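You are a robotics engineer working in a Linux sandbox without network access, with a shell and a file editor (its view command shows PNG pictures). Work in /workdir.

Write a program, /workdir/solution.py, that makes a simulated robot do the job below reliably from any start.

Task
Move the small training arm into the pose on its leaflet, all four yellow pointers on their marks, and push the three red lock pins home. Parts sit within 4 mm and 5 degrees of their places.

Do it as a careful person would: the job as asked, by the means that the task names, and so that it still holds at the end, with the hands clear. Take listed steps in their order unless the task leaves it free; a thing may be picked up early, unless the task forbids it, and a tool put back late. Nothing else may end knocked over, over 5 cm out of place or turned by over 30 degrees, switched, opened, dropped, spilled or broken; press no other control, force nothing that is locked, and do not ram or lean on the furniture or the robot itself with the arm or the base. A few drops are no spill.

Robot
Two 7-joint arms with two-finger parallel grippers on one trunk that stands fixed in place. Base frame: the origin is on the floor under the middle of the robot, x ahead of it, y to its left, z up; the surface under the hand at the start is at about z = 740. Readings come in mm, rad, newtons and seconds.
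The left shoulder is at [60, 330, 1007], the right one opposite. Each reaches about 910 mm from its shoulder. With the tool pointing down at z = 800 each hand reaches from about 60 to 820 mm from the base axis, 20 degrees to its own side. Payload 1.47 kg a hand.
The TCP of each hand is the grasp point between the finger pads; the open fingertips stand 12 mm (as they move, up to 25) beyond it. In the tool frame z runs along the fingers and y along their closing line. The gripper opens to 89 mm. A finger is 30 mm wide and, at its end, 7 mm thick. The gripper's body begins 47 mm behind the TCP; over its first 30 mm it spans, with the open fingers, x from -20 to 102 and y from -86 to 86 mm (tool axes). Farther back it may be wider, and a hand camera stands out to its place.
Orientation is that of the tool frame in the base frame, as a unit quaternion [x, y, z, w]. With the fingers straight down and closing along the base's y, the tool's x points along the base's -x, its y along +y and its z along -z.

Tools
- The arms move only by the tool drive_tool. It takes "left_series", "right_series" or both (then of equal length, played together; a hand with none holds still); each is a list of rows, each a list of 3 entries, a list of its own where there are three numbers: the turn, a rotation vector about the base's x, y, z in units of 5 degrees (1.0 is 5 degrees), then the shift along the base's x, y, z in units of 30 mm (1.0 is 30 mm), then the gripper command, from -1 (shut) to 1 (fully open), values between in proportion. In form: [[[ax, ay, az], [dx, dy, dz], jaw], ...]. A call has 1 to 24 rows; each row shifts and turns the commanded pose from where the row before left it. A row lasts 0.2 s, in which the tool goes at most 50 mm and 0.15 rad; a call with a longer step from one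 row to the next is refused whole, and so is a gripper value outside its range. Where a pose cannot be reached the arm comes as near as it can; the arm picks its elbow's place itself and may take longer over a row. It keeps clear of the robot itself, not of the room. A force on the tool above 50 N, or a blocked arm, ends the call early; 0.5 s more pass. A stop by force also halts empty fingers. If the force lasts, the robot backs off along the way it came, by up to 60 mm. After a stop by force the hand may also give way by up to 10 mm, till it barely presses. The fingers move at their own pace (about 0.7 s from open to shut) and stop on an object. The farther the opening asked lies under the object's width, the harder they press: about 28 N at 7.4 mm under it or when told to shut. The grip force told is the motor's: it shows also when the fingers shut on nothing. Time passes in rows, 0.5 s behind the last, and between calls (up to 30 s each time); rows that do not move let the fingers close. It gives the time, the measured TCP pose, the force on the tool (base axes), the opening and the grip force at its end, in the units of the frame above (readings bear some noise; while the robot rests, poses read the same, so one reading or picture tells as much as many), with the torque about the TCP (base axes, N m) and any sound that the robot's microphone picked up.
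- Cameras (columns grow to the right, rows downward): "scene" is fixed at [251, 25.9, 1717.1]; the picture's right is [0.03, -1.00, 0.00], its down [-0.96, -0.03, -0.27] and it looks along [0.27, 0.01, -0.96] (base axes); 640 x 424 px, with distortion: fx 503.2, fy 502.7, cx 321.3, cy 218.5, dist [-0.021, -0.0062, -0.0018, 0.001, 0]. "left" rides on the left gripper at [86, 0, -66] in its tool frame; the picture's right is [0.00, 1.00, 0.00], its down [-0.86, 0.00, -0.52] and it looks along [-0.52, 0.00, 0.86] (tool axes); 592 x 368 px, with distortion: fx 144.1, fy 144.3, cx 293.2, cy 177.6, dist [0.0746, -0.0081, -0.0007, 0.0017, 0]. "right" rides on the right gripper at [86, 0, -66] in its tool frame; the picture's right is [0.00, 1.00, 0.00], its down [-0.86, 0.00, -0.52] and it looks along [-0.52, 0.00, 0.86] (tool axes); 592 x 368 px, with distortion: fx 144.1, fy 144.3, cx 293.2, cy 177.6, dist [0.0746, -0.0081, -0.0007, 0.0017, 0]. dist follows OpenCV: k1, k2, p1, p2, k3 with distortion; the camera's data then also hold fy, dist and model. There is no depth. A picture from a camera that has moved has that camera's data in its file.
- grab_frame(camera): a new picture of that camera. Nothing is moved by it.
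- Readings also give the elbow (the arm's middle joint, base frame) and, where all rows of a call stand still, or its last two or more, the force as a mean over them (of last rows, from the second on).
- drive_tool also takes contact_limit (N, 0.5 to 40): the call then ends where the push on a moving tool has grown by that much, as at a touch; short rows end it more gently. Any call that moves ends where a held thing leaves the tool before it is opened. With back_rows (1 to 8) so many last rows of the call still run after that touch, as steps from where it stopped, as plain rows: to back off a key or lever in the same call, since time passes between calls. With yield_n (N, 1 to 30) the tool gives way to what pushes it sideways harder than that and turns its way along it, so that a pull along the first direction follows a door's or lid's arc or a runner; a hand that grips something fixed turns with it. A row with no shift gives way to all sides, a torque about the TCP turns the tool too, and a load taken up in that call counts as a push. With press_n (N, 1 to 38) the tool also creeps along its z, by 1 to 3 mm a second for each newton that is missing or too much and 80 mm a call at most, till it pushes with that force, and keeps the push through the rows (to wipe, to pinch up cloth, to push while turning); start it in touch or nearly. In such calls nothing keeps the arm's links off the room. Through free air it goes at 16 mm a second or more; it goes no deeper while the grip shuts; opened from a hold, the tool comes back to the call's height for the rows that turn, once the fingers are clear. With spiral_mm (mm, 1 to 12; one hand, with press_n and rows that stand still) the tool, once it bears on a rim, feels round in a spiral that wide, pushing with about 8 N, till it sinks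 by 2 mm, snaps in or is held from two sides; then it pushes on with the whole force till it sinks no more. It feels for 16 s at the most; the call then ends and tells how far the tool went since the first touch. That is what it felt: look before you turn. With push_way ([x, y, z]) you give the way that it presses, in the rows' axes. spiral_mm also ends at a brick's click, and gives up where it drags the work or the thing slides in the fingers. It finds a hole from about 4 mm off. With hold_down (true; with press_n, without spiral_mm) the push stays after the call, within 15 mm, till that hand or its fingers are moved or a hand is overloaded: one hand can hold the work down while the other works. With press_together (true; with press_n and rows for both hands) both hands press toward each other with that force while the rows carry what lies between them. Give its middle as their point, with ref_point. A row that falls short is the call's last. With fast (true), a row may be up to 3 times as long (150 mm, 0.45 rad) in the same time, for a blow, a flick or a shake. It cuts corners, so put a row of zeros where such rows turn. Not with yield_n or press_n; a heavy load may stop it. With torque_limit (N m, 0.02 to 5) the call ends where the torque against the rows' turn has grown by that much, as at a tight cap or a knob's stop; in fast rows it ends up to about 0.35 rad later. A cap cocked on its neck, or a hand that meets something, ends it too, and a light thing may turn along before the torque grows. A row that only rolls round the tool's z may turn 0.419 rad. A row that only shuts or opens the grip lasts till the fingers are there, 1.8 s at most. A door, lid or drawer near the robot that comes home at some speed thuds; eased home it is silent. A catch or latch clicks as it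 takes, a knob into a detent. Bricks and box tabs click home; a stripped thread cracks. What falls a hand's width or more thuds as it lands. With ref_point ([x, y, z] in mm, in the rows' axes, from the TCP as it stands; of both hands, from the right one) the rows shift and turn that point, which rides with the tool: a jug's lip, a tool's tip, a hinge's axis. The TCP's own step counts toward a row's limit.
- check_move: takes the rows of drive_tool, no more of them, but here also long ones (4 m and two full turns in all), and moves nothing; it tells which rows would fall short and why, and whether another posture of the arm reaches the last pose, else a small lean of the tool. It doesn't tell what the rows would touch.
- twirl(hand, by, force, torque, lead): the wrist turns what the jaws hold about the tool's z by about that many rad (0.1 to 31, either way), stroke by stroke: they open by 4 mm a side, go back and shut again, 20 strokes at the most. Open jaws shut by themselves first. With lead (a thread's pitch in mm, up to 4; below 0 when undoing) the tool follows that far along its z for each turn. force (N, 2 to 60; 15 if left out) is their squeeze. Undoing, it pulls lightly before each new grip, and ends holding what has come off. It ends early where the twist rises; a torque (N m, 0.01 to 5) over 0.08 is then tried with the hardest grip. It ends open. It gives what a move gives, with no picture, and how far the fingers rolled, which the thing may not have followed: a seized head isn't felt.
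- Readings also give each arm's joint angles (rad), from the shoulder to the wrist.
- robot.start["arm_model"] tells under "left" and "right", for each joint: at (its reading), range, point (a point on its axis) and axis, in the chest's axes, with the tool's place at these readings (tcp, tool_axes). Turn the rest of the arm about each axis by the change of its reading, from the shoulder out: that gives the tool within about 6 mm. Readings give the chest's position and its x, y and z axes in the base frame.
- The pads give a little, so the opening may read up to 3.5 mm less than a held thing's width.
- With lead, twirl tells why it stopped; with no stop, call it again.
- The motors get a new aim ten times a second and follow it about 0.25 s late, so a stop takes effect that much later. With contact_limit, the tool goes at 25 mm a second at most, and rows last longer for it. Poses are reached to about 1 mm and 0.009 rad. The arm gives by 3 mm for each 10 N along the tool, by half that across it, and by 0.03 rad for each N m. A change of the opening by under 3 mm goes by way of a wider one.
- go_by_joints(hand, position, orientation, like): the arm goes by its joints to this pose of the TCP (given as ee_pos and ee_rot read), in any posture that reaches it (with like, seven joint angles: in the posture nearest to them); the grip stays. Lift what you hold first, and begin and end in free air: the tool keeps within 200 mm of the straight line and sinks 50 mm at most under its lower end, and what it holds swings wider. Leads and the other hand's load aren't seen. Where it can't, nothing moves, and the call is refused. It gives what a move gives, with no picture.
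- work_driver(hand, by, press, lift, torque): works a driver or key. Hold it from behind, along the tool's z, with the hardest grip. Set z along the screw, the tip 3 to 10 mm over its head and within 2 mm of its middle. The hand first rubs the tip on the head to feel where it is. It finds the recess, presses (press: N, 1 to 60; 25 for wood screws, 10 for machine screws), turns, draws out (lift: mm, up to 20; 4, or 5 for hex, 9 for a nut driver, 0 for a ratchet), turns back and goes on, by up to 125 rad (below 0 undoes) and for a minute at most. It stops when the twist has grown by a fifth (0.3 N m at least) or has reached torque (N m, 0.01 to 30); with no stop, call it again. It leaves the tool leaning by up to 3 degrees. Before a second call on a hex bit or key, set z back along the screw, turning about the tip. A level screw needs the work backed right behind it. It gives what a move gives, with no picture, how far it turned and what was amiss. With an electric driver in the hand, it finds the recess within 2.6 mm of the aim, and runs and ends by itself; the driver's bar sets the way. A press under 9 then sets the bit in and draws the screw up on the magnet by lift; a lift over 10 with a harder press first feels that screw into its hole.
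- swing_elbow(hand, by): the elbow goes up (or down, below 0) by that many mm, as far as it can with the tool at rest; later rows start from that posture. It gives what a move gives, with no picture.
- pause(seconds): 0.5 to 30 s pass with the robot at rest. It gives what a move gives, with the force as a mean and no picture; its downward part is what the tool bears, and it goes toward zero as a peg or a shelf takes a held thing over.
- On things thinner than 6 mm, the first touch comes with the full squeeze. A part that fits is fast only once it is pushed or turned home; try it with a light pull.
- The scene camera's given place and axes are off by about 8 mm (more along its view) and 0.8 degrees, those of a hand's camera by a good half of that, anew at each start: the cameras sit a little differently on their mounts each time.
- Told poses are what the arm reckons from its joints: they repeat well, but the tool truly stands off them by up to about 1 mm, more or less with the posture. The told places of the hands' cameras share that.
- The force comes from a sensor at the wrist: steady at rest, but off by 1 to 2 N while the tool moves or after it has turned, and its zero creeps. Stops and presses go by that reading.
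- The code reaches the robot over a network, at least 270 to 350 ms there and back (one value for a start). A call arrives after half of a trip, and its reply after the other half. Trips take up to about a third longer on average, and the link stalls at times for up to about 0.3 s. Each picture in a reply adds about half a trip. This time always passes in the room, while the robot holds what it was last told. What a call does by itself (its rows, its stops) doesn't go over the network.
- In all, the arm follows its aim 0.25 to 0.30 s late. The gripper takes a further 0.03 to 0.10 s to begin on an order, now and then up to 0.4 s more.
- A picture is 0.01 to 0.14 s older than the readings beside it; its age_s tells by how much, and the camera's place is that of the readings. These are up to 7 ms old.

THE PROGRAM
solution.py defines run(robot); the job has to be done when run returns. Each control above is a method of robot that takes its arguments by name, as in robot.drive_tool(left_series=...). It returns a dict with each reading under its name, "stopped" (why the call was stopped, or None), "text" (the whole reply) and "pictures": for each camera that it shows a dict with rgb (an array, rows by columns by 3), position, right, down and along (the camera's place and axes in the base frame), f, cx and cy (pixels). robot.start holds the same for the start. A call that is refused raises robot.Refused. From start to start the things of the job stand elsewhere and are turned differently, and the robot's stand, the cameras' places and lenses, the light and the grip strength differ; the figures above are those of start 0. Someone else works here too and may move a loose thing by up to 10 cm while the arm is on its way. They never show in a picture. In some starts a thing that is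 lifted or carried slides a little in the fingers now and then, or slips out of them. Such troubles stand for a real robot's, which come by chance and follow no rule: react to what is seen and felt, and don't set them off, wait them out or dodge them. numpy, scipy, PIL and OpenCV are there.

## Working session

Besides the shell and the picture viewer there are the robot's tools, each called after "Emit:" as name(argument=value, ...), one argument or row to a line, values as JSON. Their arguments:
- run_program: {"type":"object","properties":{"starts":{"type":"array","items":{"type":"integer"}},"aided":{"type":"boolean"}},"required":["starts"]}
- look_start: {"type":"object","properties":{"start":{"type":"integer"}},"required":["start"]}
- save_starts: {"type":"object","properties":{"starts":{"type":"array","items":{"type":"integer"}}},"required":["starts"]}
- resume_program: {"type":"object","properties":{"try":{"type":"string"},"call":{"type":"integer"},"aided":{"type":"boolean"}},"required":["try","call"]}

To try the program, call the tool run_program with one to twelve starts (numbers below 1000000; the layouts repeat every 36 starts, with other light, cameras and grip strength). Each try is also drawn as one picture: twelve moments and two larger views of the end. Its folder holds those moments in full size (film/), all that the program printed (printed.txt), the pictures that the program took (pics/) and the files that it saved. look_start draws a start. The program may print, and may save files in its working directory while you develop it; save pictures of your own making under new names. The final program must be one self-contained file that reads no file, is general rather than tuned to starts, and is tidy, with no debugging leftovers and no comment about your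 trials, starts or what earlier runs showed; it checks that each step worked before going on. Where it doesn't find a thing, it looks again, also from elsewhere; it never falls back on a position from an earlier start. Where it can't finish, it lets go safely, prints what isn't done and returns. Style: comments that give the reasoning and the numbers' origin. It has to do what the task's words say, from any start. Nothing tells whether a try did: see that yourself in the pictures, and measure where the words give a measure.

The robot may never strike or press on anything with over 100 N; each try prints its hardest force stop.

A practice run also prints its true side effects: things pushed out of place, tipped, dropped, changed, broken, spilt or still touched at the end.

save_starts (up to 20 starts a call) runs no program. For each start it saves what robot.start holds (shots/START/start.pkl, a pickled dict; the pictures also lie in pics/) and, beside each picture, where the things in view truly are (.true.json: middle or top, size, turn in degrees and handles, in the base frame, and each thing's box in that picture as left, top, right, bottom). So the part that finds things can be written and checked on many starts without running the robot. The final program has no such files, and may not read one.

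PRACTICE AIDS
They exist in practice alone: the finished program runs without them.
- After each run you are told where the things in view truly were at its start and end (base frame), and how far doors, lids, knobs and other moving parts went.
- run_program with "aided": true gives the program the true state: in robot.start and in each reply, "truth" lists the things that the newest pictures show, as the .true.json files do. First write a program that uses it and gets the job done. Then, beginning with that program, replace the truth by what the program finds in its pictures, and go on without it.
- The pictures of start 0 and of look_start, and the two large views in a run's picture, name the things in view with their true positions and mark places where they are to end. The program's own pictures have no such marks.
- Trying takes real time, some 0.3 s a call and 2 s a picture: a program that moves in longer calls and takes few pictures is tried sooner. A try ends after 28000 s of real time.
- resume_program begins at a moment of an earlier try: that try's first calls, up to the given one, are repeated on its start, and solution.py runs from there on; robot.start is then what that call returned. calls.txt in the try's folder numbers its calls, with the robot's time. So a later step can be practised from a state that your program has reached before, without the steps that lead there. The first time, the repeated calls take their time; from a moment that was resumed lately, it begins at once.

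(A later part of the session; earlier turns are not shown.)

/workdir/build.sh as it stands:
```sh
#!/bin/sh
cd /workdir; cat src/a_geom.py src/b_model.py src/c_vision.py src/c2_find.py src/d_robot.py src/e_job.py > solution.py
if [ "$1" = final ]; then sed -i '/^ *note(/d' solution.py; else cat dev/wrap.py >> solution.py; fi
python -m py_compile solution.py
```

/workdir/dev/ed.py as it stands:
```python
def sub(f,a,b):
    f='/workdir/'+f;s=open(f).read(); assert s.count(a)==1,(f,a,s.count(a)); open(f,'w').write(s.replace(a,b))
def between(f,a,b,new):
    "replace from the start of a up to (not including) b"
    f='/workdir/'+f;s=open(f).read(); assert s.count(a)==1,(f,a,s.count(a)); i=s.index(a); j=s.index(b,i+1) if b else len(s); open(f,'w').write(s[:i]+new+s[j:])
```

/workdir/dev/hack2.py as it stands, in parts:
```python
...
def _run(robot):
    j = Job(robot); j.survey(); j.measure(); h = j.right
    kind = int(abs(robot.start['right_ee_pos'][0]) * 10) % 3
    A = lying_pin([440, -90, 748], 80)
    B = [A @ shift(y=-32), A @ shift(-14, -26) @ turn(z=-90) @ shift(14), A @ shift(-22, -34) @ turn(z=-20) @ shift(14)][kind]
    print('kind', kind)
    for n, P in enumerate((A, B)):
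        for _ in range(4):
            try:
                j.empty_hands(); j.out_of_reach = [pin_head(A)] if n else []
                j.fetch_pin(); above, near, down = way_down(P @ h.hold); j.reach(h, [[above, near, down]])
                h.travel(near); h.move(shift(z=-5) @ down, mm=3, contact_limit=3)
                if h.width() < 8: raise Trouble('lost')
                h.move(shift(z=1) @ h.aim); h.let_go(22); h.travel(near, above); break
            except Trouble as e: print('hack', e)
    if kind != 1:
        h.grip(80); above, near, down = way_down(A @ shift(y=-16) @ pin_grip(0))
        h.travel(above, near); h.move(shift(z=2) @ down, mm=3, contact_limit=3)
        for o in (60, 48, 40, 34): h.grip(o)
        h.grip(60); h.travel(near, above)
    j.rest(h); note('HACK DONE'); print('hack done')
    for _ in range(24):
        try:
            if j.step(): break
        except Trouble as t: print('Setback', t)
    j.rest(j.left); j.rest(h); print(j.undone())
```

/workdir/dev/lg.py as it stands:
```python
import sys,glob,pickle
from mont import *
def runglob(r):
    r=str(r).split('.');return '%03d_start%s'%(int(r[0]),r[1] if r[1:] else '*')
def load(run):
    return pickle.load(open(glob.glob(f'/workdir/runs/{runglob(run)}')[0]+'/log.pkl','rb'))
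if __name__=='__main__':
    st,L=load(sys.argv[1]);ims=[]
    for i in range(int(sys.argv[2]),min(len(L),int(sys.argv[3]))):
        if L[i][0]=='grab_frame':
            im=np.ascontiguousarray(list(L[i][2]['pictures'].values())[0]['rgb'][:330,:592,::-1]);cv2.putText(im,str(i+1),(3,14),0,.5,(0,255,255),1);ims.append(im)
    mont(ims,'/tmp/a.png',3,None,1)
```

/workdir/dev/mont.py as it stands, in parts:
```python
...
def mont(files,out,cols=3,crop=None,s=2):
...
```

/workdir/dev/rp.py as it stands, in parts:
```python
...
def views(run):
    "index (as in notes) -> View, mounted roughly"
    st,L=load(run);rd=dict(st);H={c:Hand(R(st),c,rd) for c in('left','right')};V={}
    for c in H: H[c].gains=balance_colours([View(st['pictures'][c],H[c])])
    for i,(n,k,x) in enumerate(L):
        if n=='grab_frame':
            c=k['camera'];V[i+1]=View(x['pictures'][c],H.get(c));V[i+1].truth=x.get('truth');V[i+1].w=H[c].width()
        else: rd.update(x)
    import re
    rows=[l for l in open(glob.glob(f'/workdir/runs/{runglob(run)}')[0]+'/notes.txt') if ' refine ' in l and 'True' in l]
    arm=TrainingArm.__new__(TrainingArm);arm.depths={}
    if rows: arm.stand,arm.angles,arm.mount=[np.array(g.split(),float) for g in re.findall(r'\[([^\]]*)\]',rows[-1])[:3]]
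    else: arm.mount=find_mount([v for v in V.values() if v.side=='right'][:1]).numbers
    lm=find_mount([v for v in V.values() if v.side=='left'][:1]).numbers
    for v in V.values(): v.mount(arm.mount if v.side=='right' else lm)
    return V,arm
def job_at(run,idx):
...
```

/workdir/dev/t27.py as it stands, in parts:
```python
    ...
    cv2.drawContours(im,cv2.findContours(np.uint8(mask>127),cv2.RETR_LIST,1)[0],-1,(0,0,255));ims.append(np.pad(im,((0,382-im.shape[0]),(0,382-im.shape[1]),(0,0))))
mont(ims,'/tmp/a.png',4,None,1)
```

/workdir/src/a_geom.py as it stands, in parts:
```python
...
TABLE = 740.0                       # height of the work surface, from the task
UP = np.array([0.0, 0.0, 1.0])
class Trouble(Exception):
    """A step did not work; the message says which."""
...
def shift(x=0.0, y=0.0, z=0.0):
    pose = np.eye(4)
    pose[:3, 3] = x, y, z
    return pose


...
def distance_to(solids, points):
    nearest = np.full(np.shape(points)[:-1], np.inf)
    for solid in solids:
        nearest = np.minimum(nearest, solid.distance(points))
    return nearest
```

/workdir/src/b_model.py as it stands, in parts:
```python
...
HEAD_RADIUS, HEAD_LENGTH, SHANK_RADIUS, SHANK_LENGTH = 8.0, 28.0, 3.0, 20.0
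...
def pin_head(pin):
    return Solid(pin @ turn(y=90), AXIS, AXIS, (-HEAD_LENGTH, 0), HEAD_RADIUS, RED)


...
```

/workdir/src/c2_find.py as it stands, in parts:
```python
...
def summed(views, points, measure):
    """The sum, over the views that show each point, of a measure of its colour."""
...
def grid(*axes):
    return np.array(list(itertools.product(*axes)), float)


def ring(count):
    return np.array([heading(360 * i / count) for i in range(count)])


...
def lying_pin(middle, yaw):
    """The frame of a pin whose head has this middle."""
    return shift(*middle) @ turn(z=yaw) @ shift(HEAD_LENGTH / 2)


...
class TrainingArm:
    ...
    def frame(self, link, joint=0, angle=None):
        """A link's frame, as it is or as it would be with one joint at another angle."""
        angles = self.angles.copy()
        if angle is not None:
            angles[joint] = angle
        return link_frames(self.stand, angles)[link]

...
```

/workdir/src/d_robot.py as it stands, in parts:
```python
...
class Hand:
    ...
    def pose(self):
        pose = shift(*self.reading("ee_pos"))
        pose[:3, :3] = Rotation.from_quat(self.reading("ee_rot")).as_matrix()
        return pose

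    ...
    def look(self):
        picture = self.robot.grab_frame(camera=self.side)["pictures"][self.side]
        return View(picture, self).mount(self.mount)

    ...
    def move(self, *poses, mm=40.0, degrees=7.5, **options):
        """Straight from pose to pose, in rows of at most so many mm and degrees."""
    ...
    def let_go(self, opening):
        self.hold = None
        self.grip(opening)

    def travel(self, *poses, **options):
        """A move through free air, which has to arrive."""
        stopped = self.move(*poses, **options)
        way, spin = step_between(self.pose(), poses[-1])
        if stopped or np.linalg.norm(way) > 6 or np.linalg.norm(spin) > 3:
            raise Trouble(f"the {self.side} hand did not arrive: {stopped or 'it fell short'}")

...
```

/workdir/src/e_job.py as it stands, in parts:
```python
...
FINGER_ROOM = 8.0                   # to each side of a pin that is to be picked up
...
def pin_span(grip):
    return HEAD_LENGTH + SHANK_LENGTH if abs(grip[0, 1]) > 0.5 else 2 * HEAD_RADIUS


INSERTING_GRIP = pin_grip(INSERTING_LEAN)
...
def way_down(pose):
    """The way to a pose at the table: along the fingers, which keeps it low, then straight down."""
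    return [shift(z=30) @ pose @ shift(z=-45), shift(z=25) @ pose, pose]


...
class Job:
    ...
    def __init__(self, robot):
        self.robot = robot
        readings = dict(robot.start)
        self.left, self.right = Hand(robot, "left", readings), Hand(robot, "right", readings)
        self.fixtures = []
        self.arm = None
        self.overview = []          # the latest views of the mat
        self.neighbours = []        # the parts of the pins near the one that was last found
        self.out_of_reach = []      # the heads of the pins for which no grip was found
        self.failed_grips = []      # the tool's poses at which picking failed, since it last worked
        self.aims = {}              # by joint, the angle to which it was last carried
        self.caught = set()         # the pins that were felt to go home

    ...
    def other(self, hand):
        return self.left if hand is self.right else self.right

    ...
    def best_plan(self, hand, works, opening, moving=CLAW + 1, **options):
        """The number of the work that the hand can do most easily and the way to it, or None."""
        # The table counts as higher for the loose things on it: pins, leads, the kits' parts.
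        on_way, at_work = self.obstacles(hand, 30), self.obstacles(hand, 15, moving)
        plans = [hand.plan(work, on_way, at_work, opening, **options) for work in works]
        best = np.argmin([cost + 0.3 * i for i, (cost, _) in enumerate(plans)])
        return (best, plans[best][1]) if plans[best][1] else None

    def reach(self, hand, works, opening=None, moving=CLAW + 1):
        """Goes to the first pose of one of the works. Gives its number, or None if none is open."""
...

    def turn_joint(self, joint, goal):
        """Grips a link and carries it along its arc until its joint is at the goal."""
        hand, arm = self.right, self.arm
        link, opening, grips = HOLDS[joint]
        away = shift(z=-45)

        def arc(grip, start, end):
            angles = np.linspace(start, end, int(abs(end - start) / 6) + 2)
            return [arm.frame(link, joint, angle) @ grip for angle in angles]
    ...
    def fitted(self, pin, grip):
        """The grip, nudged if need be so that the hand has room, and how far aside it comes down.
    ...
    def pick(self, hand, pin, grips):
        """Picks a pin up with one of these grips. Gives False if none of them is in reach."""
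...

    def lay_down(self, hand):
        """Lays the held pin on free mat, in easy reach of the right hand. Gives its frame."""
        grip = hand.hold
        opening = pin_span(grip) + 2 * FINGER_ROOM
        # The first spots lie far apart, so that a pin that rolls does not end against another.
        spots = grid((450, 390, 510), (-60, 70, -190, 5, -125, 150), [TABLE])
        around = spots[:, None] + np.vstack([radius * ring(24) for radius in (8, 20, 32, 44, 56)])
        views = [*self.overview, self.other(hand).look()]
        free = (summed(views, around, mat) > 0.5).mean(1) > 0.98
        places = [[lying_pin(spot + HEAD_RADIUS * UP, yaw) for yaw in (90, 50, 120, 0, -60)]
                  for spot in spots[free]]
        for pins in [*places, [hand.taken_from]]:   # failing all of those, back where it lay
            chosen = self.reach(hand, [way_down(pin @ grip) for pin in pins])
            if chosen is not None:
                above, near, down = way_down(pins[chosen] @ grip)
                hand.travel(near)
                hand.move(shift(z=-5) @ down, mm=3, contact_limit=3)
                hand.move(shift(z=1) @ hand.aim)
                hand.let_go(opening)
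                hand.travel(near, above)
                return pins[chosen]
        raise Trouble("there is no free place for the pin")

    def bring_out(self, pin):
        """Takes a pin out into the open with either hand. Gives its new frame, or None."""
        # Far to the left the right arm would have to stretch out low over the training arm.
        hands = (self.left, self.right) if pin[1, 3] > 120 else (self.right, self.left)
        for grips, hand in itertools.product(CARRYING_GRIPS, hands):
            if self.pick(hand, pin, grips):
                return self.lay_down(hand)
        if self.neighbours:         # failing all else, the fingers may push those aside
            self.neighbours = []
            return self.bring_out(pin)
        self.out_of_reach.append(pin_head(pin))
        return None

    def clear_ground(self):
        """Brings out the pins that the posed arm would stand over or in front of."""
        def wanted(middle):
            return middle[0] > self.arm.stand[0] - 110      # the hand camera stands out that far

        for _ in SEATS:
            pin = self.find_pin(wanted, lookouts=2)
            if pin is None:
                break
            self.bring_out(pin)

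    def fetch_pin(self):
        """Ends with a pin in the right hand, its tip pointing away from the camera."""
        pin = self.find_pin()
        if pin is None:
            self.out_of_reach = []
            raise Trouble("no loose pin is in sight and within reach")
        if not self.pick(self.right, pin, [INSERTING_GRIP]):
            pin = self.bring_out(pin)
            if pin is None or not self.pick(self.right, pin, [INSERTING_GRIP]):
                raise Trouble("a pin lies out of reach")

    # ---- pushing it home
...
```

```bash
cd /workdir/dev && export OMP_NUM_THREADS=1 && for s in 1 2; do grep -A40 "HACK DONE" ../runs/026_start$s/notes.txt | head -1; sed -n '/HACK DONE/,$p' ../runs/026_start$s/notes.txt | grep -v -e refine -e turn_joint -e measure -e step | cut -c1-140 | head -32; done; grep -v -e refine ../runs/026_start0/notes.txt | cut -c1-140| head -24; python - <<'E'
from rp import *
ims=[]
for run in('26.1','26.2'):
    st,L=load(run)
    notes=open(glob.glob(f'/workdir/runs/{runglob(run)}')[0]+'/notes.txt').read().split('HACK DONE')[1].split('turn_joint')[-1].split('\n')
    ids=[int(l.split()[1]) for l in notes if ' close ' in l or ' seen ' in l][:4]
    for i in ids:
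        im=np.ascontiguousarray(list(L[i-1][2]['pictures'].values())[0]['rgb'][60:260,190:390,::-1]);im=cv2.resize(im,None,fx=2,fy=2,interpolation=cv2.INTER_CUBIC);cv2.putText(im,run+' '+str(i),(3,14),0,.5,(0,255,255),1);ims.append(im)
mont(ims,'/tmp/a.png',4,None,1)
E
```

```text
  192 90 HACK DONE
  192 90 HACK DONE
  219 101 close [602.6 307.1 748. ] right True
  219 101 find_pin [599.1 291.3 748. ] -102.27
  230 103 grip left 16.0 0.0 [602.1 305.  840. ] 0.0
  230 104 seen (array([ 1.6, -1.2,  0. ]), np.float64(1.9)) False
  233 106 seen (array([-0.2, -0.5,  0. ]), np.float64(-0.1)) True
  238 108 touch 0.04
  242 111 pick left 8 True
  257 118 lay_down [450.  84. 748.] 90.0
  275 124 find_pin
  387 174 close [450.1 -93.6 748. ] right True
  387 174 find_pin [442.5 -78.  748. ] 80.68
  387 174 pick right 1 False
  387 174 pick right 8 False
  387 174 pick left 8 False
  391 175 grip right 48.0 0.0 [441.9 -81.9 840. ] 0.0
  391 176 seen (array([ 0.5, -0. ,  0. ]), np.float64(0.6)) True
  394 178 seen (array([0.7, 0.2, 0. ]), np.float64(-1.3)) True
  400 180 touch 0.95
  405 183 pick right 6 True
  416 190 lay_down [ 459.  -179.3  748. ] 50.0
  425 192 grip right 16.0 15.0 [ 438.4 -203.9  841.5] 0.0
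  425 193 seen (array([0.7, 2. , 0. ]), np.float64(-0.0)) True
  429 195 seen (array([-0.7, -0.6,  0. ]), np.float64(1.2)) True
  434 197 touch 0.2
  438 200 pick right 1 True
  447 203 held [-0.8  0.4  0.4]
  453 205 in [-8.3 -0.7  0.5]
  456 206 ['heard: snap']
  456 206 pushed 12 [ 2.6 -0.6  0.6]
  461 209 insert turntable None
  483 219 close [464.3 -95.1 748. ] right True
  222 102 HACK DONE
  222 102 HACK DONE
  248 113 find_pin
  348 163 close [ 466.7 -104.6  748. ] right True
  348 163 find_pin [471.7 -87.7 748. ] 75.29
  348 163 pick right 1 False
  348 163 pick right 8 False
  348 163 pick left 8 False
  353 164 grip right 48.0 20.0 [450.1 -86.1 840.9] 0.0
  353 165 seen (array([-0.8, -0.4,  0. ]), np.float64(-2.2)) True
  357 167 seen (array([-0.4,  0.1,  0. ]), np.float64(2.5)) True
  362 169 touch 0.78
  367 172 pick right 6 True
  378 179 lay_down [450.  84. 748.] 90.0
  381 180 grip right 16.0 15.0 [450.   51.9 841.5] 0.0
  381 181 seen (array([ 1.6, -1. ,  0. ]), np.float64(-0.8)) False
  385 183 seen (array([-1. , -0.9,  0. ]), np.float64(-3.5)) False
  389 185 touch 0.0
  394 188 pick TROUBLE the right hand did not arrive: stopped in row 5 (right hand): the held thing left the tool
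  411 199 close [445.2 -92.1 748. ] right True
  411 199 find_pin [448.8 -75.2 748. ] 78.39
  413 200 grip right 16.0 15.0 [ 442.4 -106.7  841.5] 0.0
  413 201 seen (array([-1.8, -0.9,  0. ]), np.float64(1.3)) True
  417 203 seen (array([-0.1,  0.7,  0. ]), np.float64(1.3)) True
  421 205 touch 0.2
  425 208 pick right 1 True
  430 210 held [0.2 0.1 0.4]
  435 212 in [-8.9  1.1  1.4]
  439 213 ['heard: snap']
  439 213 pushed 12 [0.3 1.3 1.4]
  444 216 insert turntable None
  462 226 close [483.8  72.9 748. ] right True
  462 226 find_pin [480.3  87.9 748. ] 101.67
   21 12 measure {}
   30 16 close [667.6 -42.1 748. ] right True
   30 16 find_pin [667.2 -27.3 748. ] 96.75
   30 16 pick right 1 False
   34 17 grip right 16.0 0.0 [668.8 -41.2 840. ] 0.0
   34 18 seen (array([-2.1,  0.6,  0. ]), np.float64(-0.6)) True
   37 20 seen (array([ 0.5, -0.4,  0. ]), np.float64(-0.7)) True
   42 22 touch -0.46
   47 25 pick right 8 True
   59 32 lay_down [450. -46. 748.] 90.0
   66 34 grip right 16.0 15.0 [450.  -78.1 841.5] 0.0
   66 35 seen (array([2.4, 5.2, 0. ]), np.float64(-0.4)) True
   69 37 seen (array([0.5, 1.2, 0. ]), np.float64(2.5)) False
   74 39 touch -0.1
   78 42 pick right 1 True
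   95 52 close [683.7  44.7 748. ] right True
   95 52 find_pin [668.4  47.1 748. ] 171.0
   95 52 pick right 1 False
   98 53 grip right 16.0 15.0 [664.3  47.8 841.5] 0.0
   98 54 seen (array([ 1.9, -0.2,  0. ]), np.float64(-1.0)) True
  102 56 seen (array([-1.1,  0.3,  0. ]), np.float64(0.5)) True
  106 58 touch -0.5
  111 61 pick right 8 True
  122 68 lay_down [443.   82.1 748. ] 120.0
```

View /tmp/a.png

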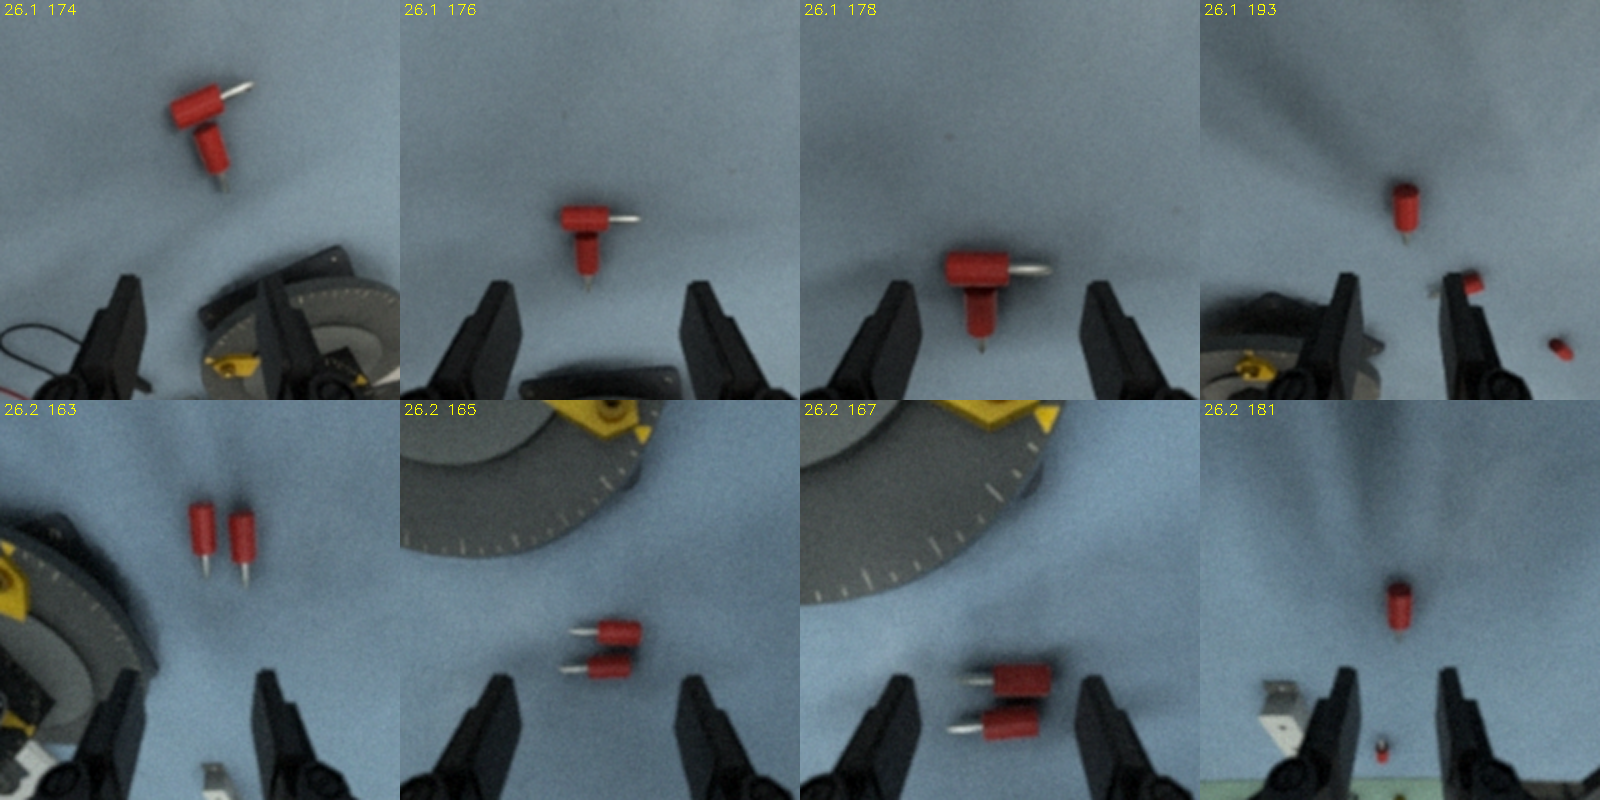

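```bash
cd /workdir/dev && export OMP_NUM_THREADS=1 && grep -v -e refine -e seen -e touch ../runs/026_start0/notes.txt | cut -c1-140| tail -n +16 | head -30; python - <<'E'
from rp import *
J,V=job_at('26.0',68)
print([ (f.pose[:3,3],f.half) for f in J.fixtures[:2]])
for yaw in (90,50,120,0,-60):
    p=lying_pin([450,70,748],yaw);print(yaw,J.fitted(p,INSERTING_GRIP) is not None, J.best_plan(J.right,[way_down(p@INSERTING_GRIP)],32) is not None)
E
```

```text
  122 68 pick right 1 False
  128 72 close [445.4  66.  748. ] right True
  128 72 find_pin [438.5  78.1 748. ] 120.06
  128 72 pick right 1 False
  131 73 grip right 16.0 15.0 [436.4  81.7 841.5] 0.0
  144 81 pick right 8 True
  155 88 lay_down [443.   17.1 748. ] 120.0
  155 88 pick right 1 False
  160 92 close [452.2   5.6 748. ] right True
  160 92 find_pin [445.2  18.  748. ] 120.99
  160 92 pick right 1 False
  164 93 grip right 16.0 15.0 [443.1  21.6 841.5] 0.0
  177 101 pick right 8 True
  187 108 lay_down [443.   82.1 748. ] 120.0
  187 108 pick right 1 False
  193 112 close [450.3  69.9 748. ] right True
  193 112 find_pin [443.5  82.5 748. ] 120.64
  193 112 pick right 1 False
  197 113 grip right 16.0 15.0 [441.4  86.1 841.5] 0.0
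  210 121 pick right 8 True
  220 128 lay_down [443.   17.1 748. ] 120.0
  220 128 pick right 1 False
  224 130 STOP stopped in row 7 (right hand): the force on the tool passed its limit at 56 N (the readings are from after the stop); the com
  224 130 cpu 15.42
[(array([975.89,  60.25, 719.52]), array([200., 225., 220.])), (array([554.7, 143.8, 753. ]), array([14., 66., 13.]))]
90 True True
50 True False
120 False False
0 True True
-60 True True
```

```bash
cd /workdir/dev && export OMP_NUM_THREADS=1 && python - <<'E'
from ed import *
E_='src/e_job.py'
between(E_,'    def lay_down(self, hand):','    def bring_out(','''    def free_places(self, views):
        """For each free spot of the mat, the frames in which a pin there suits the inserting grip."""
        # The first spots lie far apart, so that a pin that rolls does not end against another.
        spots = grid((450, 390, 510), (-60, 70, -190, 5, -125, 150), [TABLE])
        around = spots[:, None] + np.vstack([radius * ring(24) for radius in (8, 20, 32, 44, 56)])
        for spot in spots[(summed(views, around, mat) > 0.5).mean(1) > 0.98]:
            pins = [lying_pin(spot + HEAD_RADIUS * UP, yaw) for yaw in (90, 50, 120, 0, -60)]
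            pins = [pin for pin in pins if self.fitted(pin, INSERTING_GRIP)]
            if pins and distance_to(self.bad_places, spot) > 12:
                yield pins

    def lay_down(self, hand):
        """Lays the held pin in easy reach of the right hand, or else back. Gives its frame."""
        grip = hand.hold
        places = self.free_places([*self.overview, self.other(hand).look()])
        for pins in [*places, [hand.taken_from]]:
            chosen = self.reach(hand, [way_down(pin @ grip) for pin in pins])
            if chosen is not None:
                above, near, down = way_down(pins[chosen] @ grip)
                hand.travel(near)
                hand.move(shift(z=-5) @ down, mm=3, contact_limit=3)
                hand.move(shift(z=1) @ hand.aim)
                hand.let_go(pin_span(grip) + 2 * FINGER_ROOM)
                hand.travel(near, above)
                return pins[chosen]
        raise Trouble("there is no free place for the pin")

''')
sub(E_,'''            if pin is None or not self.pick(self.right, pin, [INSERTING_GRIP]):
                raise Trouble("a pin lies out of reach")
''','''            if pin is None:
                raise Trouble("a pin lies out of reach")
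            if not self.pick(self.right, pin, [INSERTING_GRIP]):
                self.bad_places.append(pin_head(pin))
                raise Trouble("a pin was laid where the right hand cannot take it")
''')
sub(E_,'''        self.failed_grips = []      # the tool's''','''        self.bad_places = []        # and of those that were laid down to no purpose
        self.failed_grips = []      # the tool's''')
E
cat > t37.py <<'E'
from rp import *
for run in sys.argv[1:]:
    notes=open(glob.glob(f'/workdir/runs/{runglob(run)}')[0]+'/notes.txt').read().split('\n')
    i=int([l for l in notes if 'insert turntable' in l][0].split()[1])
    J,V=job_at(run,i);J.left.readings['left_joint angles']=J.left.unwound[1]
    out=[]
    for y in (-60,70,-190,5):
        s=''
        for yaw in (90,50,120,0,-60):
            p=lying_pin([450,y,748],yaw)
            s+='f' if not J.fitted(p,INSERTING_GRIP) else '.' if J.best_plan(J.right,[way_down(p@INSERTING_GRIP)],32) else 'u' if J.best_plan(J.right,[way_down(p@INSERTING_GRIP)],32,posture=J.right.unwound[1]) else 'X'
        out.append(s)
    print(run,J.arm.stand[:2].round(),*out)
E
(python t37.py 25.368 25.405 25.442 25.479 25.553 25.590 26.2 > /tmp/o1 &) ; python t37.py 25.664 25.738 25.775 25.812 25.849 25.886 24.36; sleep 5; cat /tmp/o1
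```

```text
25.664 [ 676. -165.] ..... ..... ...u. .....
25.738 [ 625. -114.] ..... ..... ..... .....
25.775 [625. -64.] ..... .u... ..... .....
25.812 [ 676. -365.] ..... ..... ...u. .....
25.849 [ 625. -114.] ..... ..... ..... .....
25.886 [ 625. -115.] ..... ..... ..... .....
24.36 [ 625. -164.] ..... ..... ..... .....
25.368 [ 725. -214.] ..... ..... ..... .....
25.405 [ 625. -215.] ..... ..... ...u. .....
25.442 [ 676. -266.] ..... .u... ..... .....
25.479 [625. -65.] ..... ..... ..... .....
25.553 [ 625. -214.] ..... .X... ..... .u...
25.590 [ 675. -165.] ..... ..... ...u. .....
26.2 [626. -64.] ..... ..... ..... .....
```

```bash
cd /workdir && ./build.sh && tail -5 solution.py && python -c "print([s%36 for s in (405,738,368,1008,1047,1085,1123,1161,1199,1237)])"
```

```text
def run(robot):
    t = time.process_time()
    try: _run(_Spy(robot))
    finally:
        note('cpu', time.process_time() - t); pickle.dump((robot.start, _LOG), open('log.pkl', 'wb'))
[9, 18, 8, 0, 3, 5, 7, 9, 11, 13]
```

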